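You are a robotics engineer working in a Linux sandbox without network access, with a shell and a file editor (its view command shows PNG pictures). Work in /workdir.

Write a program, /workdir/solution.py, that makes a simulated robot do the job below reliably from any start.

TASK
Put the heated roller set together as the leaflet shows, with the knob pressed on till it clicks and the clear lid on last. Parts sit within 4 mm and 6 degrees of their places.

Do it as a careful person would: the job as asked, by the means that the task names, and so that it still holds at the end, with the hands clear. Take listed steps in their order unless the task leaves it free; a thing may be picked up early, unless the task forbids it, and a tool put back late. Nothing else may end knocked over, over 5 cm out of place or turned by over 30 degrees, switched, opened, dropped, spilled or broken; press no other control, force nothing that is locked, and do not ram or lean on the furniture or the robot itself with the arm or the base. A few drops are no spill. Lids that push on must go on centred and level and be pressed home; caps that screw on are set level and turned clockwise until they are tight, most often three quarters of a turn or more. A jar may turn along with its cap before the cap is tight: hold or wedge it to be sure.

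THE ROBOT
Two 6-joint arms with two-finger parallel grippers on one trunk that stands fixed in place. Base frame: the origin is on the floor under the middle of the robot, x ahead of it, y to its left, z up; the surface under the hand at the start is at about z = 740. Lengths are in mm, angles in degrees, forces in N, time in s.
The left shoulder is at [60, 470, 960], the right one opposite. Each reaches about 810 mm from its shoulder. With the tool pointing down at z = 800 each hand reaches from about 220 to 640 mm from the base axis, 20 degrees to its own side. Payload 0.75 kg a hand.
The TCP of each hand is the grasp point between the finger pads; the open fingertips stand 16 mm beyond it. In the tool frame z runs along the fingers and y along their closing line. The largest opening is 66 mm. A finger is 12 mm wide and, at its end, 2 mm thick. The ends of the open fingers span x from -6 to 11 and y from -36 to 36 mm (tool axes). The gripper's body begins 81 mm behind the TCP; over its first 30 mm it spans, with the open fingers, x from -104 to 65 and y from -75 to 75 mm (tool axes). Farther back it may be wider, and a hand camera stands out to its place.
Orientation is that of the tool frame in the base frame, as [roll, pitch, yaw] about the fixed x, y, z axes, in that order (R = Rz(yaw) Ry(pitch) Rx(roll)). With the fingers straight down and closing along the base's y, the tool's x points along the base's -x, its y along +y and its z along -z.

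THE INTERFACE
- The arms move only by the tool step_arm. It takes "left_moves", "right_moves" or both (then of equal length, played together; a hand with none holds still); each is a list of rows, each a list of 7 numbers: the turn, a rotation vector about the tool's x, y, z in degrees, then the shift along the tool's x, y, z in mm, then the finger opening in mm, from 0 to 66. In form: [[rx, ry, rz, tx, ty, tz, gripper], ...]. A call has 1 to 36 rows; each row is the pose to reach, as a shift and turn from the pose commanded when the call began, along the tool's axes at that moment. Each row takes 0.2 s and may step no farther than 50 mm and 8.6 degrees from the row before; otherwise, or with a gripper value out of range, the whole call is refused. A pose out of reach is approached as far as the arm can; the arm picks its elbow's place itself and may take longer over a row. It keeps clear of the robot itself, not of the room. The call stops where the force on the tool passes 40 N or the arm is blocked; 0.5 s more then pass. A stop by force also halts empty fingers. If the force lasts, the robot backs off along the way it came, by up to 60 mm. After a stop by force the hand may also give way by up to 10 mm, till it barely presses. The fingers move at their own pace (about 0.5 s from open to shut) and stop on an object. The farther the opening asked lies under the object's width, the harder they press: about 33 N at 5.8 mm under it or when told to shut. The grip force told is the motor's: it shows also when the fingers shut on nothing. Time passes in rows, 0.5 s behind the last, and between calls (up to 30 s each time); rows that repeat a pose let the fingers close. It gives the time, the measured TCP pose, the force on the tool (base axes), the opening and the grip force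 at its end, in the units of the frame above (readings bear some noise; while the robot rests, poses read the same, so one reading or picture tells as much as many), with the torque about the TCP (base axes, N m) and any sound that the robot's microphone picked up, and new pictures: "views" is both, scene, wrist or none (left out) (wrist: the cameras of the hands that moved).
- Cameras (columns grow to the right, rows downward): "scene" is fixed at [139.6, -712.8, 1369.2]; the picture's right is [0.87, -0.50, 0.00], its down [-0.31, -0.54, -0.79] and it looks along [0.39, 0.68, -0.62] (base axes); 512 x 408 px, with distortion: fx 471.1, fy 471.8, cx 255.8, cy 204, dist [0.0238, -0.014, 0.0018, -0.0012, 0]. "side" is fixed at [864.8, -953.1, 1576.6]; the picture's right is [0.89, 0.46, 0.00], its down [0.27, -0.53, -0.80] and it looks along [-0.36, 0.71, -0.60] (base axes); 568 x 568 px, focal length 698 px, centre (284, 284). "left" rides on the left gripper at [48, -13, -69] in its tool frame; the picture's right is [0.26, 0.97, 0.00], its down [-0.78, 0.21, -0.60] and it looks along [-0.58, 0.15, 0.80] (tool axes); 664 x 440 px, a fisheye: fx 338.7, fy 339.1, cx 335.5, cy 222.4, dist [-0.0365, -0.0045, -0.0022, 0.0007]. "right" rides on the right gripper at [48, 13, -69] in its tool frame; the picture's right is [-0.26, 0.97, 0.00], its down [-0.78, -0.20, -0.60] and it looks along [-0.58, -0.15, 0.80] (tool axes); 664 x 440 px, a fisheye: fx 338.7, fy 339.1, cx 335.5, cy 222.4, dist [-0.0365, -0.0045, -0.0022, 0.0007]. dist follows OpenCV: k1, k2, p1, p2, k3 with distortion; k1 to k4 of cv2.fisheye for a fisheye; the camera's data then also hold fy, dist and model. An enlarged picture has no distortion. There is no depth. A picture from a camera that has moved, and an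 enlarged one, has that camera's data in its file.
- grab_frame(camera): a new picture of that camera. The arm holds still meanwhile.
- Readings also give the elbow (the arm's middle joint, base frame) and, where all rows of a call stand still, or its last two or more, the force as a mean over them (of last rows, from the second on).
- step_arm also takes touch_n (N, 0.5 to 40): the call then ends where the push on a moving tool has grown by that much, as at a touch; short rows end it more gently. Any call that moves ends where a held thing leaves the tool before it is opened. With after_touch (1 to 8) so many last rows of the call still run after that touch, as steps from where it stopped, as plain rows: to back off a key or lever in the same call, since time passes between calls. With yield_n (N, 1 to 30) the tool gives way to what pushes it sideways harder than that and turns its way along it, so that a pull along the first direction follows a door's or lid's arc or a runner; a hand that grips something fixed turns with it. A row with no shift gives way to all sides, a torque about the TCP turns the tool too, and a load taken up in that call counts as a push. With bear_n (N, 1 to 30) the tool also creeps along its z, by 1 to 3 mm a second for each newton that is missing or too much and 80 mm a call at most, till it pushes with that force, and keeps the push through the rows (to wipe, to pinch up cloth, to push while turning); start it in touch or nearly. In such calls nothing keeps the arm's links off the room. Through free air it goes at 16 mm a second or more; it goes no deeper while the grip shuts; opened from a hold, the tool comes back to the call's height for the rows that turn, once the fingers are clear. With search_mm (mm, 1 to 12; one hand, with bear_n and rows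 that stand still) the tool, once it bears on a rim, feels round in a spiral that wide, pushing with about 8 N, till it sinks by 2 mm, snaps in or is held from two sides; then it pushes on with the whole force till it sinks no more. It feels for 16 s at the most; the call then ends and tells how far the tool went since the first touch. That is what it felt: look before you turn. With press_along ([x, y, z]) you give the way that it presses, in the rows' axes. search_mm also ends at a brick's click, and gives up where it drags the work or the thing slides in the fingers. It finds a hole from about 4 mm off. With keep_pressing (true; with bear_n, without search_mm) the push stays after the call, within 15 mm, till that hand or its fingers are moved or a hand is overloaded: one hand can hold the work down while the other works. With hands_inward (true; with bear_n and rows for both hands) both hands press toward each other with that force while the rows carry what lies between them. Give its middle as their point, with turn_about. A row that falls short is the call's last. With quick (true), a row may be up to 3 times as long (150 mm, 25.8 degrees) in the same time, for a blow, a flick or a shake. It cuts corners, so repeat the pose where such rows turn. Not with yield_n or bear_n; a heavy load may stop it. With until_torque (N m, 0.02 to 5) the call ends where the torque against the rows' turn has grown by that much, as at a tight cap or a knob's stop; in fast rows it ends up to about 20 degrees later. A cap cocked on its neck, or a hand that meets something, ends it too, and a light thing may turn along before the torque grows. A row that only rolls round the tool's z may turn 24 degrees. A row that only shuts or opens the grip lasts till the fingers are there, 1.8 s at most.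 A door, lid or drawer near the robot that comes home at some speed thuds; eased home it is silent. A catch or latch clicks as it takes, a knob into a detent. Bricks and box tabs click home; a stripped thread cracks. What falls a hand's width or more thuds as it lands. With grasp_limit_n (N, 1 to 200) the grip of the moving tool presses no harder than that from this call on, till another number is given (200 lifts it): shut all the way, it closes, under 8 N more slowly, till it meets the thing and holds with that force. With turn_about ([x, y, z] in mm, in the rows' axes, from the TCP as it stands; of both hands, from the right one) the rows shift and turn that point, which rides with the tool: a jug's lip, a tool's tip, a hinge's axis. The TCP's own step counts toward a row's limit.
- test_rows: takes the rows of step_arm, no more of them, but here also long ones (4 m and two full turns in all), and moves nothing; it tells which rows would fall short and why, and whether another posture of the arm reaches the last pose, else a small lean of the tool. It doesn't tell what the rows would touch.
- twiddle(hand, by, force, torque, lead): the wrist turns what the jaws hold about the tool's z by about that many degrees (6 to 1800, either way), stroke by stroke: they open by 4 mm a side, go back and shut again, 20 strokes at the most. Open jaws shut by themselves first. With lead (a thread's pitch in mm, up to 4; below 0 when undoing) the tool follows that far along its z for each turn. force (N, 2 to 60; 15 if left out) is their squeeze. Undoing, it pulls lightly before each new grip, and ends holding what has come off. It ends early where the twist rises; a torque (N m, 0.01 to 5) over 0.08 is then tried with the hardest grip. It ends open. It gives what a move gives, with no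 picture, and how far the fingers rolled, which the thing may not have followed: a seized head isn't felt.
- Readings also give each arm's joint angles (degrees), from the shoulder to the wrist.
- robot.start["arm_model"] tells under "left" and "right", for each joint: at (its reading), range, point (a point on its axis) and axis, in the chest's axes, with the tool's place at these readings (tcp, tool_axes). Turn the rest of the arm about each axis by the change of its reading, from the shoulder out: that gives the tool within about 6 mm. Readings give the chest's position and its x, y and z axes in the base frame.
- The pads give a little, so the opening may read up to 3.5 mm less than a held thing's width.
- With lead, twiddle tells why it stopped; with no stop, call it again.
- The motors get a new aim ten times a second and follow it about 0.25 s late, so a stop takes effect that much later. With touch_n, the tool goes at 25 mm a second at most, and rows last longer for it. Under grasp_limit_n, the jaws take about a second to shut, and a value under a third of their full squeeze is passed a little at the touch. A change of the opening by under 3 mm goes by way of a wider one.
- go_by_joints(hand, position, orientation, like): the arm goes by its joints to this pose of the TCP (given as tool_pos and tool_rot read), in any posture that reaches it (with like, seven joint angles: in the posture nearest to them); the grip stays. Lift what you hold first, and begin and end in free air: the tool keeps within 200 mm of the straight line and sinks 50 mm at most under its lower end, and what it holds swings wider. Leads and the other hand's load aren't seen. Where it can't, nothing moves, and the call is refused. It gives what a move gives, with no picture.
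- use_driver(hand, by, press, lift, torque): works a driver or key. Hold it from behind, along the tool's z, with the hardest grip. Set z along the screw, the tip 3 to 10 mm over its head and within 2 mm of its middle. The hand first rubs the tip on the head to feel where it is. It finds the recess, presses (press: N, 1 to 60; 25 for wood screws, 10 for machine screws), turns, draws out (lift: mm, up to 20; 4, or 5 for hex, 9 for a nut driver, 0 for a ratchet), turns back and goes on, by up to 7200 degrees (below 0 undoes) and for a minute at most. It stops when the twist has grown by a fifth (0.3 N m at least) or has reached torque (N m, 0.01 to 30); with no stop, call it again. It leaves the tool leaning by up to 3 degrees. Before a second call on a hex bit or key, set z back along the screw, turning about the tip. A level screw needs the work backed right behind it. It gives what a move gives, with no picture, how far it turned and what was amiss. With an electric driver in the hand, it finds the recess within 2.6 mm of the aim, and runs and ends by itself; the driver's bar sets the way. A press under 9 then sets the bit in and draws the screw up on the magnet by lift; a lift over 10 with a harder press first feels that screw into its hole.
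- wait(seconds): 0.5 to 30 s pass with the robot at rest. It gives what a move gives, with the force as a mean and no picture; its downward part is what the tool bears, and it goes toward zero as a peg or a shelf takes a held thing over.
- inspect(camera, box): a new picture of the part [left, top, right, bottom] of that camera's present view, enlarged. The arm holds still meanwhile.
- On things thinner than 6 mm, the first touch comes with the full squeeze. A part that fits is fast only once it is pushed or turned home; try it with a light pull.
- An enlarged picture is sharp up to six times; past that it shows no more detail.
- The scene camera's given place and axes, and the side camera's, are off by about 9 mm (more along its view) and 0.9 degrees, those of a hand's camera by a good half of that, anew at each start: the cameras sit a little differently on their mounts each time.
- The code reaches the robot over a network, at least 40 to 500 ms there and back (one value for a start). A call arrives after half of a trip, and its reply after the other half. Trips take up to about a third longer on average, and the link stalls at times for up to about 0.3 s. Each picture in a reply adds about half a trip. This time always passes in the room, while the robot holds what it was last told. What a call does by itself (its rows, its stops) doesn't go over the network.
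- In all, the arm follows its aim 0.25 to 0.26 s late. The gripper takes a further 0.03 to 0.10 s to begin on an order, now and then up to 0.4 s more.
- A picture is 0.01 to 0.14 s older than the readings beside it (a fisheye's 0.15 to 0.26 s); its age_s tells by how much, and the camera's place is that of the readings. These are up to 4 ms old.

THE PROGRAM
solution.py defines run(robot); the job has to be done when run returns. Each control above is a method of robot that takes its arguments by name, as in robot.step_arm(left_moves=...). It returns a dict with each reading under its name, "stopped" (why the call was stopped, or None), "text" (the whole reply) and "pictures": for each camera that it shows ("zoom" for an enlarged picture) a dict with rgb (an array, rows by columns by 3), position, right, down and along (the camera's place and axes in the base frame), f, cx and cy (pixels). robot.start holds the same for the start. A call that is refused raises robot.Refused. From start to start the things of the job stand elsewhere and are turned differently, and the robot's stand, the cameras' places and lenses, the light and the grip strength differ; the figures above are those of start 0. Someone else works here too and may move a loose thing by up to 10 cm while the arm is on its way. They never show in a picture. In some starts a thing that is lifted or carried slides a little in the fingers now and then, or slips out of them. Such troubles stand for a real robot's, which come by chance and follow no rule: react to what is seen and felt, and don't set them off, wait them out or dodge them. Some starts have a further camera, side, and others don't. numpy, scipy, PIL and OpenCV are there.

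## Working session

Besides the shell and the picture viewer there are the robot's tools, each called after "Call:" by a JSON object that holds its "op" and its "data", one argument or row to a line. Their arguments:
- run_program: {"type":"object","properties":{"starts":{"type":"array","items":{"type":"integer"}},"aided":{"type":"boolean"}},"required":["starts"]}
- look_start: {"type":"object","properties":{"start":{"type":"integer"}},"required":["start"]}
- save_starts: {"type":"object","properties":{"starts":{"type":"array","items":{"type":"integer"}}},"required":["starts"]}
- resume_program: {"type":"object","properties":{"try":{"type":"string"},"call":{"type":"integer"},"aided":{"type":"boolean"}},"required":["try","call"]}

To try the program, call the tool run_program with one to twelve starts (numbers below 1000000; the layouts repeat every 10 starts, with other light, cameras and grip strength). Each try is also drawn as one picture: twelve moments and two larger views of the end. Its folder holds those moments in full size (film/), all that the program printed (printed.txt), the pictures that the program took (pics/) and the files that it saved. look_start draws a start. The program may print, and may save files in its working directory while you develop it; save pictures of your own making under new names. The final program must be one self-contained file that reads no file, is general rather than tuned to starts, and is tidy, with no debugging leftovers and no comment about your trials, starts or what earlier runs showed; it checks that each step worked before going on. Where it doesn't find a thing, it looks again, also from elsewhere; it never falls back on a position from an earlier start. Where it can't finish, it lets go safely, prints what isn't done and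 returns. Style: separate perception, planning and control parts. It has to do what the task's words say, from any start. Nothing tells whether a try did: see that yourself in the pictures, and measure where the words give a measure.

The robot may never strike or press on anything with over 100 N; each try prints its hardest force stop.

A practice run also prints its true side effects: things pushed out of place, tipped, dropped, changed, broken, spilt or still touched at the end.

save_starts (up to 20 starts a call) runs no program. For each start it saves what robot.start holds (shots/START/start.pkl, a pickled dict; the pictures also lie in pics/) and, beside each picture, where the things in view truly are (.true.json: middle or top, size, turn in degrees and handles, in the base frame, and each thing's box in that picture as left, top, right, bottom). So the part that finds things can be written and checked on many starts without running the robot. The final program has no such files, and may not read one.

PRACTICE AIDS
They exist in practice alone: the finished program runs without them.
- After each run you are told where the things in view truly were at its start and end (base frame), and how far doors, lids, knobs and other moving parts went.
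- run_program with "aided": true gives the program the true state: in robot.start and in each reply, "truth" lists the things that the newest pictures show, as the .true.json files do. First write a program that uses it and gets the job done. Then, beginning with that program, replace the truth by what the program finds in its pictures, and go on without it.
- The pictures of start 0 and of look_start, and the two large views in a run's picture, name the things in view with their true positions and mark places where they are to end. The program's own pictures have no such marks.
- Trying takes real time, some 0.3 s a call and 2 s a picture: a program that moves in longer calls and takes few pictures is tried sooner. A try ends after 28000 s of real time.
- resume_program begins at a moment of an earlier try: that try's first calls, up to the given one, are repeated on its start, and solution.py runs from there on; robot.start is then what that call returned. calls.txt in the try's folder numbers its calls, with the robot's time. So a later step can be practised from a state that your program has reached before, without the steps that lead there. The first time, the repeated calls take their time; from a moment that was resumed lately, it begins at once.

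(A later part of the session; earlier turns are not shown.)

```bash
cd /workdir && ls && wc -l src/* && cat src/00_head.py src/10_geometry.py src/20_robot.py
```

```text
build.py
dev
pics
runs
shots
solution.py
src
start0
   16 src/00_head.py
  186 src/10_geometry.py
  112 src/20_robot.py
  133 src/30_things.py
  215 src/40_vision.py
  258 src/50_scene.py
  194 src/60_planning.py
  162 src/70_control.py
  345 src/80_job.py
 1621 total
"""Puts the heated roller set together: rollers, clip rack, clips, knob and, last, the lid.

Lengths are in mm and angles in degrees. Poses are 4 x 4 matrices in the robot's base frame.
"""
import collections
import copy
import functools
import itertools

import cv2
import numpy as np
from scipy.optimize import least_squares
from scipy.spatial import ConvexHull
from scipy.spatial.transform import Rotation


# ======================================================================================
# Geometry
# ======================================================================================

EX, EY, EZ = np.eye(3)


def rot(axis, degrees):
    """The rotation about an axis by an angle, or by each of several."""
    turn = np.asarray(degrees, float)[..., None] * np.asarray(axis, float)
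    return Rotation.from_rotvec(turn.reshape(-1, 3), degrees=True).as_matrix().reshape(turn.shape[:-1] + (3, 3))


def rotvec(R):
    """The rotation vector of R, in degrees."""
    R = R[..., :3, :3]
    return Rotation.from_matrix(R.reshape(-1, 3, 3)).as_rotvec(degrees=True).reshape(R.shape[:-1])


def norm(v):
    return np.linalg.norm(v, axis=-1)


def unit(v):
    return v / np.maximum(norm(v), 1e-9)[..., None]


def angle(a, b):
    return np.degrees(np.arccos(np.clip((unit(a) * unit(b)).sum(-1), -1, 1)))


def heading(v):
    return np.degrees(np.arctan2(v[..., 1], v[..., 0]))


def pose(p=(0, 0, 0), R=np.eye(3)):
    T = np.zeros(np.broadcast_shapes(np.shape(p)[:-1], R.shape[:-2]) + (4, 4))
    T[..., :3, :3], T[..., :3, 3], T[..., 3, 3] = R, p, 1
    return T


def spin(axis, degrees):
    return pose(R=rot(axis, degrees))


def inv(T):
    R = T[..., :3, :3].swapaxes(-1, -2)
    return pose(-(R @ T[..., :3, 3:])[..., 0], R)


def apply(T, points):
    return np.asarray(points, float) @ T[:3, :3].T + T[:3, 3]


def shifted(T, by):
    return pose(T[..., :3, 3] + by, T[..., :3, :3])


def nudged(T, x):
    """T shifted by x[:3] and turned about its own origin by x[3:] degrees, in the outer axes."""
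    return pose(T[..., :3, 3] + x[..., :3], rot(x[..., 3:], 1.0) @ T[..., :3, :3])


def offset(A, B):
    """The shift and turn that take pose A to pose B, in the outer axes."""
    turn = rotvec(B[..., :3, :3] @ A[..., :3, :3].swapaxes(-1, -2))
    return np.concatenate([B[..., :3, 3] - A[..., :3, 3], turn], -1)


def turn_between(a, b):
    return rot(unit(np.cross(a, b)), angle(a, b))


def unspun(T, like):
    """T, turned about its own z until it is as near to another pose as it gets."""
    return pose(T[:3, 3], turn_between(like[:3, 2], T[:3, 2]) @ like[:3, :3])


def ramp(x, low, high):
    return np.clip((x - low) / (high - low), 0, 1)


def box(x, y, z):
    return np.array(list(itertools.product(x, y, z)), float)


def disc(radius, z, centre=(0, 0), sides=24):
    a = np.linspace(0, 2 * np.pi, sides, endpoint=False)
    return np.c_[centre[0] + radius * np.cos(a), centre[1] + radius * np.sin(a), np.full(sides, float(z))]


def lathe(profile, centre=(0, 0), sides=24):
    return np.concatenate([disc(r, z, centre, sides) for r, z in profile])


def prism(profile, y):
    return np.array([(x, v, z) for x, z in profile for v in y], float)


def mirrored(pieces):
    return [piece * (s, 1, 1) for piece in pieces for s in (1, -1)]


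def loop(corners, step):
    """Points along a closed polygon, and its direction at each."""
    points, along = [], []
    for a, b in zip(corners, np.roll(corners, -1, 0)):
        n = max(1, round(norm(b - a) / step))
        points += [a + (b - a) * (i + 0.5) / n for i in range(n)]
        along += [unit(b - a)] * n
    return np.array(points), np.array(along)


def rectangle(x, y, z):
    return box(x, y, [z])[[0, 2, 3, 1]]


class Drawing:
    """Closed lines on a surface; each runs anticlockwise round its colour, as seen from above."""

    def __init__(self, polygons, colour, step):
        self.edge, self.along = map(np.concatenate, zip(*[loop(corners, step) for corners in polygons]))
        self.colour = colour

    def edges_from(self, eye):
        out = unit(np.cross(self.along, eye - self.edge))
        return self.edge, self.along, out, np.ones(len(out), bool)


class Shape:
    """A rigid body made of convex pieces, with points sampled along its edges."""

    def __init__(self, pieces, colour=None, step=2.0):
        self.pieces, self.colour = [np.asarray(p, float) for p in pieces], colour
        self.corners = np.concatenate(self.pieces)
        planes, samples, owner = [], [], []
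        for k, piece in enumerate(self.pieces):
            hull = ConvexHull(piece)
            planes.append(np.unique(hull.equations.round(5), axis=0))
            for f, neighbours in enumerate(hull.neighbors):
                for corner, g in enumerate(neighbours):
                    na, nb = hull.equations[[f, g], :3]
                    if g < f or na @ nb > 0.9999:
                        continue
                    a, b = piece[np.delete(hull.simplices[f], corner)]
                    n = max(1, round(np.linalg.norm(b - a) / step))
                    samples += [(a + (b - a) * (i + 0.5) / n, unit(b - a), na, nb) for i in range(n)]
                    owner += [k] * n
        self.planes = np.concatenate(planes)
        self.first = np.cumsum([0] + [len(p) for p in planes[:-1]])
        samples = np.array(samples)
        depth = self._depths(samples[:, 0])
        depth[np.arange(len(owner)), owner] = np.inf
        self.edge, self.along, self.face_a, self.face_b = samples[depth.min(1) > 0.05].transpose(1, 0, 2)

    def _depths(self, points):
        return np.maximum.reduceat(points @ self.planes[:, :3].T + self.planes[:, 3], self.first, axis=1)

    def distance(self, points):
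        """A lower bound of each point's distance from the body; negative inside."""
        return self._depths(points).min(1)

    def hides(self, eye, points, margin=0.0, short=0.4):
        """Whether the body, grown by the margin, lies between the eye and each point."""
        ray = points - eye
        reach = np.linalg.norm(ray, axis=1)
        rate = (ray / reach[:, None]) @ self.planes[:, :3].T
        rate[np.abs(rate) < 1e-9] = 1e-9
        t = -(self.planes[:, :3] @ eye + self.planes[:, 3] - margin) / rate
        enter = np.maximum.reduceat(np.where(rate < 0, t, -np.inf), self.first, axis=1)
        leave = np.minimum.reduceat(np.where(rate > 0, t, np.inf), self.first, axis=1)
        return ((enter < leave) & (leave > 0) & (enter < reach[:, None] - short)).any(1)

    def edges_from(self, eye):
        """Visible edge points, their tangents and outward directions, and which are on the outline."""
        sight = eye - self.edge
        front_a, front_b = (self.face_a * sight).sum(1) > 0, (self.face_b * sight).sum(1) > 0
        contour = front_a != front_b
        take = contour | front_a & front_b & ((self.face_a * self.face_b).sum(1) < 0.6)
        take[take] = ~self.hides(eye, self.edge[take], margin=-0.05)
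        points, along = self.edge[take], self.along[take]
        out = unit(np.cross(along, sight[take]))
        out *= np.where((out * (self.face_a + self.face_b)[take]).sum(1) < 0, -1, 1)[:, None]
        return points, along, out, contour[take] & ~self.hides(eye, points + out, short=-1e3)


# ======================================================================================
# What is known of the robot
# ======================================================================================

SIDE_SIGN = {"left": 1, "right": -1}
UPPER_ARM, FOREARM, HAND = np.array([59.55, 0.0, 300.0]), 300.0, 199.9
WRIST_TO_TOOL = rot(EY, 90)
JOINT_LOW = np.array([-100, -90, 19, -120, 14, -170])
JOINT_HIGH = np.array([100, 67.5, 165, 120, 121, 170])
FULL_OPENING = 66.0


def shoulder(side):
    return np.array([60.0, 470.0 * SIDE_SIGN[side], 960.0])


def forward(side, q):
    """The tool's pose at these joint angles."""
    m = -SIDE_SIGN[side]
    R = rot(EZ, m * q[..., 0]) @ rot(EY, q[..., 1])
    p = shoulder(side) + R @ UPPER_ARM
    R = R @ rot(EY, q[..., 2] - 90)
    p = p + FOREARM * R[..., 0]
    R = R @ rot(EX, m * q[..., 3]) @ rot(EY, q[..., 4]) @ rot(EX, m * q[..., 5])
    return pose(p + HAND * R[..., 0], R @ WRIST_TO_TOOL)


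def inverse(side, T):
    """The joint angles for a tool pose, elbow up; out of reach, the elbow comes out straight."""
    m = -SIDE_SIGN[side]
    wrist = T[..., :3, 3] - HAND * T[..., :3, 2] - shoulder(side)
    upper, crank = norm(UPPER_ARM), angle(UPPER_ARM, EZ)
    bend = np.arccos(np.clip((norm(wrist) ** 2 - upper ** 2 - FOREARM ** 2) / (2 * upper * FOREARM), -1, 1))
    lift = angle(wrist, EZ) - crank - np.degrees(np.arctan2(FOREARM * np.sin(bend), upper + FOREARM * np.cos(bend)))
    waist, elbow = heading(wrist), np.degrees(bend) + crank
    W = rot(EY, 90 - lift - elbow) @ rot(EZ, -waist) @ T[..., :3, :3] @ WRIST_TO_TOOL.T
    twist = np.degrees(np.arctan2(W[..., 1, 0], -W[..., 2, 0]))
    roll = np.degrees(np.arctan2(W[..., 0, 1], W[..., 0, 2]))
    return np.stack([m * waist, lift, elbow, m * twist, angle(W[..., 0], EX), m * roll], -1)


def jacobian(side, q, tool=np.eye(4)):
    """Shift and turn of a frame on the tool for one degree of each joint; 6 x 6."""
    return offset(forward(side, q) @ tool, forward(side, q + 0.01 * np.eye(6)) @ tool).T / 0.01


def joint_room(q):
    """How far the joints are from the ends of their useful ranges; negative beyond them."""
    return np.minimum(q - JOINT_LOW, JOINT_HIGH - q).min(-1)


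def hand_turn(bearing, lean=0.0, roll=0.0):
    """The tool pointing down, leaning out toward a bearing, its camera on the near side but for the roll."""
    return rot(EZ, bearing) @ rot(EY, 180 - np.asarray(lean, float)) @ rot(EZ, roll)


class ArmModel:
    """An arm's kinematics with its errors: joint offsets, the camera's mount and the seat of the shoulder."""

    SPREAD = np.array([1, 1, 1, 2, 2, 4] + [4, 4, 4, 0.6, 0.6, 0.6] + [1.5, 1.5, 1.5, 0.6, 0.6, 0.01])

    def __init__(self, side, errors=np.zeros(18)):
        self.side = side
        self.correct(errors)

    def correct(self, errors):
        s, origin = SIDE_SIGN[self.side], pose(shoulder(self.side))
        along, right = unit(np.array([-0.577, 0.1518 * s, 0.8025])), unit(np.array([0.2544 * s, 0.9671, 0]))
        mount = pose((48.2, -12.8 * s, -69.3), np.stack([right, np.cross(along, right), along], 1))
        self.errors, self.mount, self.seat = errors, nudged(mount, errors[6:12]), nudged(origin, errors[12:]) @ inv(origin)

    def tool(self, q):
        """Where the tool truly is when the motors read q."""
        return self.seat @ forward(self.side, q + self.errors[:6])

    def camera(self, q):
        return self.tool(q) @ self.mount

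    def joints(self, T):
        """What the motors read when the tool truly is at T."""
        return inverse(self.side, inv(self.seat) @ T) - self.errors[:6]


def section(z, x, y):
    return box(x, y, [z])


FINGER_SECTIONS = [section(16.5, (-2.5, 8.5), (0, 2)), section(0, (-7, 10.5), (0, 7)),
                   section(-40, (-24, 20), (3, 27)), section(-50, (-28, 28), (4, 27)),
                   section(-74, (-22, 22), (5, 27))]
FINGER = Shape([np.r_[a, b] for a, b in zip(FINGER_SECTIONS, FINGER_SECTIONS[1:])], step=3)
PALM = Shape([box((-21, 21), (-76, 76), (-100, -73)), box((-40, 35), (-45, 45), (-140, -85)),
              box((-43, 43), (-43, 43), (-230, -130)), box((-116, -58), (-26, 26), (-140, -94)),
              box((-60, -38), (-20, 20), (-150, -110))], step=12)
CAMERA_HOUSING = {side: Shape([box((39, 67), (-13 * s - 13, -13 * s + 13), (-92, -66)),
                               box((20, 55), (-13 * s - 8, -13 * s + 8), (-105, -80))], step=7)
                  for side, s in SIDE_SIGN.items()}
PLATFORM = Shape([box((-300, 172), (-750, 750), (770, 835))], step=500)


def finger_poses(opening):
    """Each finger's frame in the tool's; the second is a mirror image of the first."""
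    return [pose((0, s * opening / 2, 0), np.diag([1.0, s, 1.0])) for s in (1, -1)]


def hand_points(side, opening):
    """Points along the edges of the hand, in the tool frame."""
    finger = np.r_[FINGER.corners, FINGER.edge[::2]]
    return np.concatenate([apply(T, finger) for T in finger_poses(opening)]
                          + [points for shape in (PALM, CAMERA_HOUSING[side]) for points in (shape.corners, shape.edge)])
```

```bash
cd /workdir && cat src/30_things.py
```

```text
# ======================================================================================
# What is known of the roller set
# ======================================================================================

class Kind:
    """A kind of part. Its frame lies in its middle, with z up as the part sits in the heater.

    Twins are the turns that leave it looking the same, rests the ways it can lie, and grips the tool's
    poses in its frame, each with a cost. The entry is how far it slides down into its place.
    """

    def __init__(self, name, colour, shape, twins, rests, grips, grip_width, entry, features=None):
        self.name, self.colour, self.shape, self.features = name, colour, shape, features or [shape]
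        self.twins, self.rests = twins, [rot(EZ, yaw) @ R for R, yaws in rests for yaw in yaws]
        body = np.concatenate([hand_points(side, grip_width) for side in SIDE_SIGN])
        body = body[body[:, 2] < -30]
        self.grips, self.grip_cost = map(np.array, zip(*[grip for grip in grips if shape.distance(apply(grip[0], body)).min() > 3]))
        self.grip_width, self.entry = grip_width, entry
        self.width, self.length, self.height = np.ptp(shape.corners, axis=0)
        self.radius, self.round = norm(shape.corners).max(), len(twins) > 2

    def standing_on(self, point, R=np.eye(3)):
        """The part's pose when turned by R, with its middle over the point and its lowest spot level with it."""
        return pose(point - EZ * (self.shape.corners @ R[2]).min(), R)

    def foot(self, T):
        """The frame under the part's middle, level with its lowest spot."""
        return shifted(T, EZ * (self.shape.corners @ T[2, :3]).min())

    def misfit(self, T, place):
        """How far a pose is from a place: across, in height and in turn."""
        turns = [angle(T[:3, 2], twin[:3, 2]) if self.round else norm(offset(T, twin)[3:]) for twin in place @ self.twins]
        return np.array([norm(T[:2, 3] - place[:2, 3]), abs(T[2, 3] - place[2, 3]), min(turns)])


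def centred(pieces):
    top = max(piece[:, 2].max() for piece in pieces)
    return [piece - EZ * top / 2 for piece in pieces]


def grips(holds, leans):
    """Grips that close along x and lean toward y; a hold is (y, z, how far out on the pads it lies, cost)."""
    return [(pose((0, y, z), hand_turn(90, lean, roll)) @ pose((-2, 0, -out)), cost + min(lean / 70, 1) ** 2 + roll / 400)
            for y, z, out, cost in holds for lean in leans for roll in (0, 180)]


UPRIGHT, ON_SIDE, ON_HEAD = rot(EX, [0, 90, 180])
HALF_TURNS, ALL_ROUND = spin(EZ, [0, 180]), spin(EZ, np.arange(0, 360, 15))
LEANS = (0, 12, 22, 30, 38, 45, 51, 57, 63, 69)
RACK_PLATE = 5.6


def roller(name, colour, radius):
    flanges = [lathe([(radius - 1, 31 * s), (radius, 30 * s), (radius, 26.8 * s)], sides=32) for s in (1, -1)]
    body, bore = (lathe([(r, -z), (r, z)], sides=32) for r, z in ((radius - 1.3, 26.8), (0.45 * radius, 31.1)))
    return Kind(name, colour, Shape(flanges + [body, bore], colour, step=2.5), np.r_[ALL_ROUND, ALL_ROUND @ pose(R=ON_HEAD)],
                [(UPRIGHT, [0]), (ON_SIDE, range(0, 180, 30))],
                grips([(0, 17, 3, 0), (0, 22, 6, 0.3), (0, 22, 11, 0.9)], LEANS) + grips([(0, 0, 5, 0), (0, 0, 10, 0.5)], [90]),
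                grip_width=1.9 * radius, entry=50)


def clip():
    outer = [(3.1, 0), (8.8, 0), (13.2, 6), (14.7, 13), (13, 20.3), (7.6, 26.5), (0, 26.5)]
    inner = [(3.1, 3), (7.5, 3), (11, 7.5), (12, 13), (10.5, 18.5), (6, 23.2), (0, 23.2)]
    quads = [outer[k:k + 2] + inner[k:k + 2] for k in range(6)] + [[(7.6, 26.5), (9.4, 37.6), (6.8, 37.6), (4.1, 26.5)]]
    shape = Shape(centred(mirrored([prism(quad, (-9, 9)) for quad in quads])), "amber")
    return Kind("clip", "amber", shape, HALF_TURNS, [(UPRIGHT, range(0, 180, 30)), (ON_SIDE, range(0, 360, 30))],
                grips([(0, 18, 8, 0), (-4, 18, 8, 0.4), (-6, 18, 9, 0.9)], LEANS + (90,)), grip_width=18.8, entry=20.5)


def rack():
    plate = box((-20.3, 20.3), (-45.8, 45.8), (0, RACK_PLATE))
    rail = prism([(s * x, z) for x, z in ((2.1, RACK_PLATE), (2.1, 22), (0.9, 26)) for s in (1, -1)], (-44, 44))
    fins = [np.r_[box((-12, 12), (y - 0.8, y + 0.8), (RACK_PLATE, 11)), box((-12, 12), [y], [18])] for y in range(-44, 45, 22)]
    return Kind("rack", "grey", Shape(centred([plate, rail] + fins), step=3), HALF_TURNS, [(UPRIGHT, range(0, 180, 15))],
                grips([(-11, 7.5, 9, 0), (-33, 7.5, 9, 1.5)], LEANS[:8]), grip_width=4.2, entry=7.5)


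def knob():
    shape = Shape(centred([lathe([(12.85, 0), (12.85, 17.8), (12.2, 18.8)], sides=32)]))
    return Kind("knob", "slate", shape, ALL_ROUND, [(UPRIGHT, [0]), (ON_SIDE, range(0, 360, 30))],
                grips([(0, 3, 9, 0), (0, 4, 12, 0.6)], LEANS) + grips([(0, 0, 9, 0.5)], [90]) + grips([(0, -4, 11, 1)], (125, 135)),
                grip_width=25.7, entry=11)


def lid():
    shell, handle = centred([box((-83, 83), (-123, 123), (0, 82)),
                             prism([(-7, 82), (7, 82), (7, 101), (4, 104), (-4, 104), (-7, 101)], (-35, 35))])
    rims = Drawing([rectangle((-82, 82), (-122, 122), z) for z in (-51, 29)], "bright line", step=8)
    return Kind("lid", "clear", Shape([shell, handle], step=20), HALF_TURNS, [(UPRIGHT, range(0, 180, 15))],
                grips([(y, 43.5, 8, (y / 16) ** 2) for y in (0, -10, -20, -27)], LEANS), grip_width=14, entry=70,
                features=[rims, Shape([handle], step=4)])


LARGE, MEDIUM, SMALL = (roller("large roller", "purple", 18.9), roller("medium roller", "teal", 15.8),
                        roller("small roller", "pink", 12.6))
CLIP, RACK, KNOB, LID = clip(), rack(), knob(), lid()

# The heater's frame: origin on the deck, x away from the dial, y along the rows of posts.
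MAT_LEVEL, TABLE_LEVEL, BODY_LEVEL, POST_HEIGHT = -45.0, -53.0, -9.0, 50.0
POSTS = {LARGE: [(53.0, 87.0 - 58 * k) for k in range(4)],
         MEDIUM: [(0.0, 90.0 - 53 * k) for k in range(3)],
         SMALL: [(-50.0, 90.0 - 53 * k) for k in range(3)]}
RING_RADIUS = {LARGE: 18.0, MEDIUM: 15.0, SMALL: 12.0}
RINGS = [Drawing([disc(RING_RADIUS[kind] + s * 2.9, 0, post, 36)[::s] for post in posts for s in (1, -1)],
                 kind.colour, step=9) for kind, posts in POSTS.items()]
WELL, SHAFT, DECK = np.array([-21.5, -78.9]), np.array([-103.8, -77.2]), np.array([2.7, 0.0])
HEATER_BODY = Shape([box((-128, 90), (-130, 130), (MAT_LEVEL, BODY_LEVEL)), box((-75.4, 81.2), (-118.8, 118.8), (BODY_LEVEL, 0))], step=50)
DECK_EDGE = Shape([box((-75.4, 81.2), (-118.8, 118.8), (BODY_LEVEL, -0.9))], step=7)
HEATER_PIECES = (HEATER_BODY.pieces + [box((-72, 29.5), (-103.5, -54.5), (0, 7)), lathe([(3.5, BODY_LEVEL), (3.5, 2)], SHAFT)]
                 + [lathe([(0.4 * RING_RADIUS[kind], z) for z in (0, POST_HEIGHT)], post) for kind in POSTS for post in POSTS[kind]])

# The parts' places, in the order of the leaflet.
PLACES = [(kind, kind.standing_on(np.array([*point, level]), R)) for kind, points, level, R in
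          [(kind, posts, 0, UPRIGHT) for kind, posts in POSTS.items()]
          + [(RACK, [WELL], 0, rot(EZ, 90)), (CLIP, [WELL + (x, 0) for x in (33, 11, -11, -33)], RACK_PLATE, rot(EZ, 90)),
             (KNOB, [SHAFT], BODY_LEVEL, UPRIGHT), (LID, [DECK], BODY_LEVEL, UPRIGHT)] for point in points]

# The bench round the heater, in the same frame, and the leaflet in the frame of its foot.
MAT, MAT_BORDER, TABLE = np.array([[-228, 102], [-391, 391]]), 6.5, np.array([[-277, 420], [-605, 545]])
BASKET = box((108, 340), (-620, -425), (TABLE_LEVEL, TABLE_LEVEL + 110))
WALL = box((-800, 800), (560, 700), (TABLE_LEVEL, 700))
LEAFLET_WIDTH, LEAFLET_SLOPE, LEAFLET_DEPTH = 420.0, 1.85, 145.0


def within(area, points, margin=0.0):
    return ((points[..., :2] > area[:, 0] + margin) & (points[..., :2] < area[:, 1] - margin)).all(-1)


def ground_level(points):
    return np.where(within(MAT, points), MAT_LEVEL, TABLE_LEVEL)
```

```bash
cd /workdir && cat src/40_vision.py
```

```text
# ======================================================================================
# Perception: pictures, and fitting known shapes to them
# ======================================================================================

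def blurred(image, sigma):
    return cv2.GaussianBlur(np.asarray(image, np.float32), (0, 0), sigma)


def evened(rgb):
    """The colours over the brightness round about, so that edges in light and shade compare."""
    rgb = blurred(rgb, 0.6)
    return rgb / (blurred(rgb.mean(-1), 6) + 20)[..., None]


class Picture:
    """A hand camera's picture, placed in the base frame through its arm's model."""

    LENS_RADIUS = 340

    def __init__(self, data, model, joints, opening):
        self.rgb, self.model, self.joints, self.opening = np.asarray(data["rgb"]), model, joints, opening
        self.focal = np.array([data["f"], data.get("fy", data["f"])], float)
        self.centre = np.array([data["cx"], data["cy"]], float)
        self.fisheye = np.r_[1, data["dist"]] if data.get("model") == "fisheye" else None
        if self.fisheye is None:
            self.rgb = cv2.resize(self.rgb, None, fx=0.5, fy=0.5, interpolation=cv2.INTER_AREA)
            self.focal, self.centre = self.focal / 2, (self.centre - 0.5) / 2
        self.evened, self.screens = evened(self.rgb), []
        self.place()

    def place(self):
        self.pose = self.model.camera(self.joints)
        self.eye, self.tool = self.pose[:3, 3], self.model.tool(self.joints)

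    def project(self, points):
        local = (points - self.eye) @ self.pose[:3, :3]
        if self.fisheye is None:
            return local[..., :2] / np.maximum(local[..., 2:], 1e-3) * self.focal + self.centre
        across = np.maximum(np.hypot(local[..., 0], local[..., 1]), 1e-9)
        theta = np.arctan2(across, local[..., 2])
        bent = theta * np.polyval(self.fisheye[::-1], np.minimum(theta, 1.3) ** 2)
        return local[..., :2] * (bent / across)[..., None] * self.focal + self.centre

    def rays(self, pixels):
        u = (pixels - self.centre) / self.focal
        if self.fisheye is not None:
            theta = bent = np.maximum(norm(u), 1e-9)
            for _ in range(6):
                theta = bent / np.polyval(self.fisheye[::-1], theta ** 2)
            u = u * (np.tan(theta) / bent)[..., None]
        return unit(np.concatenate([u, np.ones_like(u[..., :1])], -1)) @ self.pose[:3, :3].T

    def sample(self, image, points):
        """The image's values where the points appear."""
        pixels = self.project(points).reshape(-1, 2)
        count, width = len(pixels), 256
        grid = np.resize(np.clip(pixels, -9, 9999), (count // width + 1, width, 2)).astype(np.float32)
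        values = cv2.remap(image, grid, None, cv2.INTER_LINEAR).reshape((-1,) + image.shape[2:])
        return values[:count].reshape(points.shape[:-1] + image.shape[2:])

    def behind(self, parts):
        """The same picture, with what these parts hide left out of account."""
        picture = copy.copy(self)
        picture.screens = list(parts)
        return picture

    def shows(self, points):
        """Whether each point lies within the picture and isn't behind a finger or a screening part."""
        pixels = self.project(points)
        inside = (pixels > 1).all(1) & (pixels < np.array(self.rgb.shape[1::-1]) - 2).all(1)
        if self.fisheye is not None:
            inside &= norm(pixels - self.centre) < self.LENS_RADIUS
        for finger in finger_poses(self.opening):
            back = inv(self.tool @ finger)
            inside[inside] = ~FINGER.hides(apply(back, self.eye), apply(back, points[inside]), 1.0)
        sights = unit(points - self.eye)
        for part in self.screens:
            back, near = inv(part.pose), inside & (norm(np.cross(sights, part.middle - self.eye)) < part.kind.radius)
            inside[near] = ~part.kind.shape.hides(apply(back, self.eye), apply(back, points[near]), short=2.0)
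        return inside

    def clear(self):
        """1 where the picture shows the room, 0 where the fingers or the lens's rim are."""
        rows, columns = self.rgb.shape[:2]
        pixels = np.stack(np.meshgrid(np.arange(1.5, columns, 4), np.arange(1.5, rows, 4)), -1)
        shown = self.shows(self.eye + 200 * self.rays(pixels.reshape(-1, 2))).reshape(pixels.shape[:2])
        return cv2.resize(shown.astype(np.float32), (columns, rows), interpolation=cv2.INTER_NEAREST)


TINTS = {"purple": (0.2, -1, 0.8), "teal": (-1, 0.8, 0.2), "pink": (1, -0.8, -0.2), "amber": (0.6, 0.2, -0.8)}
CONTRAST = np.array([[0.17, 0.17, 0.17], [1.0, -1.0, 0.0], [0.0, -0.8, 0.8]])


def edge_response(profile, colour, outline):
    """How well each place along profiles across an edge looks like that edge."""
    if colour == "bright line":
        bright = profile.mean(-1)
        return bright[:, 3:-3] - (bright[:, :-6] + bright[:, 6:]) / 2 - np.abs(bright[:, :-6] - bright[:, 6:]) / 4
    change = (profile[:, 1:-5] + profile[:, 2:-4] - profile[:, 4:-2] - profile[:, 5:-1]) / 2
    contrast = norm(change @ CONTRAST.T)
    return np.where(outline[:, None], change @ TINTS[colour], contrast / 2) if colour in TINTS else contrast


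def find_edges(picture, feature, T, reach):
    """Looks across each of a feature's edges, up to the reach, for the edge in the picture.

    Gives the points, the directions looked along, how far along them the edges lie, how clear they are,
    how finely they are seen, and which are on the outline.
    """
    points, along, out, outline = feature.edges_from(apply(inv(T), picture.eye))
    points, along, out = apply(T, points), along @ T[:3, :3].T, out @ T[:3, :3].T
    seen = picture.shows(np.r_[points - reach / 2 * out, points + reach / 2 * out]).reshape(2, -1).all(0)
    points, along, out, outline = points[seen], along[seen], out[seen], outline[seen]
    pixel = norm(points - picture.eye) / picture.focal[0]
    step = np.maximum(0.7 * pixel, reach / 10)
    half = int(np.ceil(reach / step.min(initial=reach))) + 1
    shifts = step[:, None] * np.arange(-half - 3, half + 4)
    lines = points[:, None] + shifts[..., None] * out[:, None]
    beside = 1.2 * step[:, None, None] * along[:, None]
    profile = picture.sample(picture.evened, np.stack([lines - beside, lines, lines + beside])).mean(0)
    response, shifts = edge_response(profile, feature.colour, outline), shifts[:, 3:-3]
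    before, peak, after = response[:, :-2], response[:, 1:-1], response[:, 2:]
    found = shifts[:, 1:-1] + step[:, None] * (before - after) / np.minimum(2 * (before - 2 * peak + after), -1e-9)
    peak = peak * (peak >= np.maximum(before, after)) * (np.abs(found) < reach)
    best = np.arange(len(points)), (np.sqrt(np.maximum(peak, 0)) / (1 + (found / reach) ** 2)).argmax(1)
    strength = ramp(peak[best], 0.02, 0.07)
    return points, out, np.where(strength > 0, found[best], 0), strength, np.maximum(0.6 * pixel, 0.25), outline


def fit_pose(features, T, pictures, reaches, spread=(30, 30, 30, 30, 30, 30), prior=None):
    """Moves the pose until the features' edges lie on the pictures'; also gives the share of outline that does.

    The spread, in the outer axes, is how far the pose may well lie from the prior.
    """
    prior = T if prior is None else prior
    stiffness = np.diag(1 / np.array(spread, float) ** 2) if np.ndim(spread) == 1 else np.linalg.inv(spread)
    share = 0.0
    for reach in reaches:
        found = [find_edges(picture, feature, T, reach) for picture in pictures for feature in features]
        points, out, miss, strength, blur, outline = map(np.concatenate, zip(*found))
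        if outline.sum() < 10:
            return T, 0.0
        J, trust = np.c_[out, np.radians(np.cross(points - T[:3, 3], out))], np.where(outline, 0.25, 0.08) * strength
        x, pull = np.zeros(6), offset(T, prior)
        for slack in reach / np.array([1, 2, 4, 6, 6]):
            weight = trust / (blur ** 2 + slack ** 2) / (1 + (miss - J @ x) ** 2 / (blur ** 2 + slack ** 2) / 2) ** 2
            x = np.linalg.solve((J.T * weight) @ J + stiffness, J.T @ (weight * miss) + stiffness @ pull)
        T, share = nudged(T, x), float(np.mean((strength * (np.abs(miss - J @ x) < 2.5 * blur))[outline]))
    return T, share


def level_grid(frame, xs, ys, z=0.0):
    """Points of a level grid in a frame; rows run along x."""
    X, Y = np.meshgrid(xs, ys, indexing="ij")
    return apply(frame, np.stack([X, Y, np.full_like(X, z)], -1))


def find_heater(picture, guess, shift, turn):
    """The heater's pose as this picture alone has it, from its rings; None if they aren't seen."""
    cell, half = 2.0, np.array([135.0, 135.0])
    xs, ys = (np.arange(-h - shift, h + shift, cell) for h in half)
    grid = level_grid(guess, xs, ys)
    tints = picture.sample(picture.evened, grid) @ np.transpose([TINTS[rings.colour] for rings in RINGS])
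    view = (np.clip(tints, -0.1, 0.5) * picture.sample(picture.clear, grid)[..., None]).astype(np.float32)
    plane = level_grid(np.eye(4), *(np.arange(-h, h, cell) for h in half))
    best = (-np.inf,)
    for yaw, scale in itertools.product(np.arange(-turn, turn + 1, 3), (0.91, 0.955, 1, 1.045, 1.09)):
        local, layers = plane @ rot(EZ, yaw) / scale, []
        for kind, posts in POSTS.items():
            off = np.min([norm(local[..., :2] - post) for post in posts], 0) - RING_RADIUS[kind]
            ring, round_it = np.abs(off) < 3, (off > 4) & (off < 9)
            layers.append(ring / ring.sum() - round_it / round_it.sum())
        score = cv2.matchTemplate(view, np.stack(layers, -1).astype(np.float32), cv2.TM_CCORR)
        best = max(best, (score.max(), yaw, scale, np.unravel_index(score.argmax(), score.shape)))
    _, yaw, scale, at = best
    T = guess @ pose((*(np.array(at) * cell - shift), 0), rot(EZ, yaw))
    T = shifted(T, (T[:3, 3] - picture.eye) * (1 / scale - 1))
    T, share = fit_pose(RINGS, T, [picture], (4, 4, 3, 2, 1.5, 1.5))
    return T if share > 0.4 else None


def refit_heater(picture, heater):
    """The heater's pose as one picture has it, if it is about where it was and enough of it shows; else None."""
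    T, share = fit_pose(RINGS + [DECK_EDGE], heater, [picture], (6, 4, 3, 2, 1.5, 1.5), (2, 2, 0.7, 0.2, 0.2, 0.7))
    return T if share > 0.45 else None


def sighting_error(model, joints, heater, seen):
    """How far the heater, as the camera has seen it, lies from its pose; in units of the noise."""
    return offset(heater, model.camera(joints) @ seen) / np.array([0.4, 0.4, 0.4, 0.1, 0.1, 0.07])


def calibrate(sightings, models, heater):
    """Fits the arms' errors and the heater's place to sightings (side, joints, heater in camera)."""
    def unpack(x):
        return pose(x[:3], rot(EZ, x[3])), dict(zip(models, x[4:].reshape(len(models), -1)))

    def residuals(x):
        T, errors = unpack(x)
        rows = [errors[side] / ArmModel.SPREAD for side in models] + [[(x[2] + TABLE_LEVEL - 740) / 3]]
        for side in models:
            mine = [s[1:] for s in sightings if s[0] == side]
            if mine:
                joints, seen = map(np.array, zip(*mine))
                rows.append(sighting_error(ArmModel(side, errors[side]), joints, T, seen).ravel())
        return np.concatenate(rows)

    start = np.concatenate([heater[:3, 3], [heading(heater[:3, 0])]] + [m.errors for m in models.values()])
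    heater, errors = unpack(least_squares(residuals, start, loss="soft_l1", f_scale=2.0).x)
    for side, model in models.items():
        model.correct(errors[side])
    return heater
```

```bash
cd /workdir && cat src/50_scene.py
```

```text
# ======================================================================================
# Perception: finding the parts on the bench
# ======================================================================================

def shade(rgb):
    """A colour as the logarithms of red over green, of blue over green and of its brightness."""
    return np.log(np.asarray(rgb, np.float32) + 4) @ np.float32([[1, 0, 1 / 3], [-1, -1, 1 / 3], [0, 1, 1 / 3]])


# Shades as against the mat's.
MAT_SHADE, BORDER_SHADE, TABLE_SHADE = np.float32([(0, 0, 0), (0.27, -0.45, 0.3), (0.06, -0.15, 0.4)])
SHADES = dict(purple=(0.36, 0.37, 0), teal=(-0.6, -0.18, -0.1), pink=(0.6, 0.06, 0), amber=(0.4, -0.85, -0.1),
              grey=(0.11, -0.13, 0.4), slate=(0.14, -0.03, -0.27), paper=(0.07, -0.22, 0.85))
SHADE_SCALE = np.float32([1, 1, 0.1])


def contrast(distance, inner, outer):
    """A template that gives the mean within the inner distance less the mean from there to the outer one."""
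    inside, round_it = distance <= inner, (distance > inner) & (distance < outer)
    return inside / inside.sum() - round_it / round_it.sum()


class Overview:
    """The bench as seen from above, put together from pictures; its rows run along the heater's x."""

    CELL = 2.5
    IN_THE_WAY = Shape([HEATER_BODY.pieces[0], box((-66, 74), (-108, 108), (0, 62))], step=50)

    def __init__(self, pictures, heater):
        self.pictures, self.heater = pictures, heater
        self.cells = level_grid(np.eye(4), np.arange(-310, 260, self.CELL), np.arange(-630, 570, self.CELL))
        bare = np.where(within(MAT, self.cells)[..., None], BORDER_SHADE, TABLE_SHADE)
        self.bare = blurred(np.where(within(MAT, self.cells, MAT_BORDER)[..., None], MAT_SHADE, bare), 1)
        likeness = self._merge(ground_level(self.cells) + 4, self._likeness)
        self.likeness = dict(zip(SHADES, np.moveaxis(likeness, -1, 0)))

    def _merge(self, level, measure):
        """A measure's mean over the pictures at a level; near and steep views count most."""
        local = self.cells + EZ * np.asarray(level)[..., None]
        points, total, weights = apply(self.heater, local), 0.0, 0.01
        for picture in self.pictures:
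            sight = picture.eye - points
            reach = norm(sight)
            weight = picture.sample(picture.clear, points) * (sight[..., 2] / reach) ** 2 * np.minimum(300 / reach, 1) ** 2
            near = (weight > 0) & (norm(local) < 400)
            weight[near] *= ~self.IN_THE_WAY.hides(apply(inv(self.heater), picture.eye), local[near], 3.0)
            value, weight = measure(picture, points, weight)
            total, weights = total + value * np.float32(weight)[..., None], weights + weight
        return total / weights[..., None]

    def _likeness(self, picture, points, weight):
        """For each shade, how far a cell has gone toward it from the bare bench's, in this picture's light."""
        odd, weight = blurred(picture.sample(shade(picture.rgb), points), 0.7) - self.bare, weight * within(TABLE, self.cells, 2)
        sure = (weight > 0.1 * weight.max()) & (self.cells[..., 0] < MAT[0, 1])
        if sure.sum() < 500:
            return np.zeros(len(SHADES)), 0 * weight
        odd -= np.median(odd[sure], 0)
        plain = (sure & (norm(odd / (0.09, 0.09, 0.5)) < 1))[::4, ::4, None]
        odd -= cv2.resize(blurred(odd[::4, ::4] * plain, 5) / (blurred(plain, 5)[..., None] + 0.02), odd.shape[1::-1])
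        odd *= SHADE_SCALE
        full = (np.float32(list(SHADES.values())) - self.bare[..., None, :]) * SHADE_SCALE
        size, toward = np.einsum("...k,...k", full, full), np.einsum("...sk,...k->...s", full, odd)
        share = np.clip(toward / (size + 0.001), 0, 1.5)
        astray = (odd ** 2).sum(-1)[..., None] - 2 * share * toward + share ** 2 * size
        return np.minimum(share, 1) / (1 + (astray / (0.002 + 0.05 * size)) ** 2), weight

    def _matches(self, view, template, size, yaws, count, apart):
        """The best places for a template, as poses in the heater's frame."""
        steps = self.CELL * np.arange(-(size // self.CELL), size // self.CELL + 1)
        plane = level_grid(np.eye(4), steps, steps)
        scores = np.array([cv2.filter2D(np.float32(view), -1, np.float32(template(plane @ rot(EZ, yaw))), borderType=cv2.BORDER_CONSTANT)
                           for yaw in yaws])
        best, matches = scores.max(0), []
        for _ in range(count):
            at = np.unravel_index(best.argmax(), best.shape)
            matches.append((best[at], pose(self.cells[at], rot(EZ, yaws[scores[:, at[0], at[1]].argmax()]))))
            best[norm(self.cells - self.cells[at]) < apart] = -np.inf
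        return matches

    def spots(self, kind, count):
        """Places on the ground where parts of a kind may be, with how much they look like it; best first."""
        def beyond(points):
            return (np.abs(points[..., :2]) - (kind.width / 2, kind.length / 2)).max(-1)

        def bright_lines(picture, points, weight):
            bright = picture.evened.mean(-1)
            return picture.sample(ramp(bright - cv2.medianBlur(bright, 5), 0, 0.04), points)[..., None], weight

        if kind is LID:
            view = 4 * blurred(self._merge(MAT_LEVEL + 78, bright_lines), 1)
            matches = self._matches(view, lambda p: contrast(np.abs(beyond(p) + 1), 4, 12), 165, range(0, 180, 3), count, 12)
        elif kind is RACK:
            matches = self._matches(self.likeness["grey"], lambda p: contrast(beyond(p), 0, 10), 65, range(0, 180, 10), count, 40)
        else:
            matches = self._matches(self.likeness[kind.colour], lambda p: contrast(norm(p), kind.width / 2, 45), 50, [0], count, 30)
        return [(score, self.heater @ shifted(T, EZ * ground_level(T[:3, 3]))) for score, T in matches]

    def leaflet(self):
        """The pose of the leaflet's foot in the heater's frame."""
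        def foot(points):
            beyond = np.maximum(np.abs(points[..., 0] - 15) - 15, np.abs(points[..., 1]) - LEAFLET_WIDTH / 2)
            return contrast(np.where(points[..., 0] < 30, beyond, np.inf), 0, 25)

        view = self.likeness["paper"] * (self.cells[..., 0] > MAT[0, 1])
        return shifted(self._matches(view, foot, 260, range(-16, 17, 2), 1, 0)[0][1], EZ * TABLE_LEVEL)


def best_views(pictures, point, radius, count):
    """The pictures that show a place best, from different sides."""
    around = point + box((-radius, radius), (-radius, radius), (0, 20))
    sights = np.array([picture.eye - point for picture in pictures])
    worth = np.array([picture.shows(around).mean() ** 2 * picture.focal[0] for picture in pictures]) * sights[:, 2] / norm(sights) ** 2
    chosen = []
    while len(chosen) < count and worth.max() > 0.15:
        chosen.append(worth.argmax())
        worth = worth * ramp(angle(sights, sights[chosen[-1]]), 0.1, 20)
    return [pictures[k] for k in chosen]


LOOSE = (10, 10, 4, 10, 10, 20)


def best_fit(kind, starts, pictures, spread):
    """The pose, of those reached from these starts, that fits best; and the share of its outline that does."""
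    fits = sorted((fit_pose(kind.features, T, pictures, (10, 6, 4), spread) for T in starts), key=lambda fit: -fit[1])
    return max((fit_pose(kind.features, T, pictures, (5, 3, 2, 1.5), spread) for T, _ in fits[:3]), key=lambda fit: fit[1])


def find_pose(kind, spot, pictures):
    """How a part lies at a spot on the ground, of all the ways it can; and the share of its outline that fits."""
    turns = [spot[:3, :3]] if kind is LID else [spot[:3, :3] @ rot(EZ, yaw) for yaw in (0, -12, 12)] if kind is RACK else kind.rests
    T, share = best_fit(kind, [kind.standing_on(spot[:3, 3], R) for R in turns], pictures, LOOSE)
    if share < 0.85:
        T, share = best_fit(kind, [T] + [shifted(T, 14 * way) for way in disc(1, 0, sides=6)], pictures, LOOSE)
    return T, share


class Part:
    """A part as last seen; its place is the one in the heater that it has been put into, if any."""

    def __init__(self, kind, T, share):
        self.kind, self.share, self.place, self.examined = kind, share, None, False
        self.move_to(T)

    def move_to(self, T):
        """Takes a pose; a round part's turn about its own axis is chosen so that its x lies level."""
        axis = T[:3, 2]
        if self.kind.round:
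            across = np.cross(EZ, axis) if abs(axis[2]) < 0.99 else np.cross(EY, axis)
            T = pose(T[:3, 3], np.stack([unit(across), np.cross(axis, unit(across)), axis], 1))
        self.pose, self.middle = T, T[:3, 3]

    def overlaps(self, other):
        mine = apply(inv(other.pose) @ self.pose, self.kind.shape.edge)
        return (other.kind.shape.distance(mine) < -4).any() or norm(self.middle - other.middle) < 15

    def __str__(self):
        return "%s at %s" % (self.kind.name, self.middle.round().astype(int))


def find_parts(overview, wanted, known):
    """The loose parts in an overview, beside the known ones; at most so many of each kind as are wanted."""
    parts = list(known)
    for kind, count in wanted.items():
        candidates, views = [], [picture.behind(parts) for picture in overview.pictures]
        for score, spot in overview.spots(kind, count + 4) if count else []:
            pictures = best_views(views, spot[:3, 3], 0.6 * kind.radius, 5)
            if score > 0.15 and pictures and sum(part.share > 0.8 for _, part in candidates) < count:
                part = Part(kind, *find_pose(kind, spot, pictures))
                if not any(part.overlaps(other) for other in parts + [p for _, p in candidates if p.share > part.share]):
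                    candidates = [c for c in candidates if not c[1].overlaps(part)] + [(part.share + 0.3 * score, part)]
        parts += [part for worth, part in sorted(candidates, key=lambda candidate: -candidate[0])[:count] if worth > 0.7]
    return parts


def refit(kind, T, pictures, spread):
    """Fits a pose that is nearly known, and searches round it if that doesn't do."""
    fit = fit_pose(kind.features, T, pictures, (6, 4, 3, 2, 1.5, 1.5), spread, prior=T)
    if fit[1] < 0.7:
        starts = [shifted(T, 8 * way) for way in np.r_[np.eye(3), -np.eye(3)]]
        fit = max((fit[0], fit[1] + 0.1), best_fit(kind, starts, pictures, spread), key=lambda found: found[1])
    return unspun(fit[0], T) if kind.round else fit[0], fit[1]


def knob_pose(T, pictures):
    """The knob's pose from close views: it may stand askew, and only its hole tells its ends apart."""
    tilts = [turn_between(EZ, EZ + 0.45 * way) for way in disc(1, 0, sides=6)]
    T, share = best_fit(KNOB, [T] + [pose(T[:3, 3], R) for R in KNOB.rests[:7] + tilts], pictures, LOOSE)
    hole_on_top = 0.0
    for picture, end in itertools.product(pictures, (1, -1)):
        hole, face = (apply(T, disc(radius, end * KNOB.height / 2)) for radius in (1.8, 7.5))
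        facing = ramp(end * T[:3, 2] @ unit(picture.eye - hole[0]), 0.25, 0.6) * picture.shows(face).all()
        darkness = 1 - picture.sample(picture.rgb, hole).mean() / max(1, picture.sample(picture.rgb, face).mean())
        hole_on_top += end * facing * np.clip(darkness - 0.1, -0.1, 0.2)
    return refit(KNOB, T @ pose(R=ON_HEAD) if hole_on_top > 0 else T, pictures, LOOSE)


def pose_in_hand(kind, expected, picture):
    """A held part's pose in the tool frame, and the share of its outline that fits; it can slide and turn on the pads."""
    R = np.kron(np.eye(2), picture.tool[:3, :3])
    spread = R @ np.diag(np.square([6, 1.0, 6, 2, 10, 2])) @ R.T
    T, share = refit(kind, picture.tool @ expected, [picture], spread)
    return inv(picture.tool) @ T, share


class Bench:
    """What is known of the bench: where the heater, the leaflet and the parts are."""

    def __init__(self, heater):
        self.heater, self.leaflet, self.parts = heater, None, []

    def pieces(self, without=None):
        """All that stands on the bench, as convex pieces; until it has been looked over, all that may."""
        local = [box(*TABLE, [TABLE_LEVEL]), box(*MAT, [MAT_LEVEL]), BASKET, WALL] + HEATER_PIECES
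        foot, half = self.leaflet, LEAFLET_WIDTH / 2 + 3
        if foot is None:
            local.append(box(*TABLE, [MAT_LEVEL + LID.height]))
            foot, half = pose((115, 0, TABLE_LEVEL)), 350
        local += [apply(foot, box((x - 3, 2 * LEAFLET_DEPTH), (-half, half), [LEAFLET_SLOPE * (x + 8)])) for x in np.arange(0, LEAFLET_DEPTH, 8)]
        return ([apply(self.heater, piece) for piece in local] + PLATFORM.pieces
                + [apply(part.pose, piece) for part in self.parts if part is not without for piece in part.kind.shape.pieces])

    def others(self, part=None):
        return [other for other in self.parts if other is not part]

    def loose(self, kind):
        return [part for part in self.parts if part.kind is kind and part.place is None]

    def missing(self):
        """How many parts of each kind aren't known of."""
        return {kind: sum(k is kind for k, _ in PLACES) - sum(part.kind is kind for part in self.parts)
                for kind in (LID, LARGE, MEDIUM, SMALL, CLIP, RACK, KNOB)}

    def open_places(self):
        return [place for place in range(len(PLACES)) if all(part.place != place for part in self.parts)]

    def pose_of(self, place):
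        """Where a part has to go; the clips' places go with the rack as it lies."""
        kind, T = PLACES[place]
        for rack in self.parts:
            if kind is CLIP and rack.kind is RACK and rack.place is not None:
                off = offset(self.pose_of(rack.place), rack.pose)
                return shifted(self.heater @ T, off[:3] * (1, 1, 0))
        return self.heater @ T

    def move_heater(self, heater):
        """Takes a new pose of the heater, and of the parts in it."""
        heater = pose((*heater[:2, 3], self.heater[2, 3]), rot(EZ, heading(heater[:3, 0])))
        for part in self.parts:
            if part.place is not None:
                part.move_to(heater @ inv(self.heater) @ part.pose)
        self.heater = heater

    def on_ground(self, point):
        local = apply(inv(self.heater), point)
        return apply(self.heater, [*local[:2], ground_level(local)])
```

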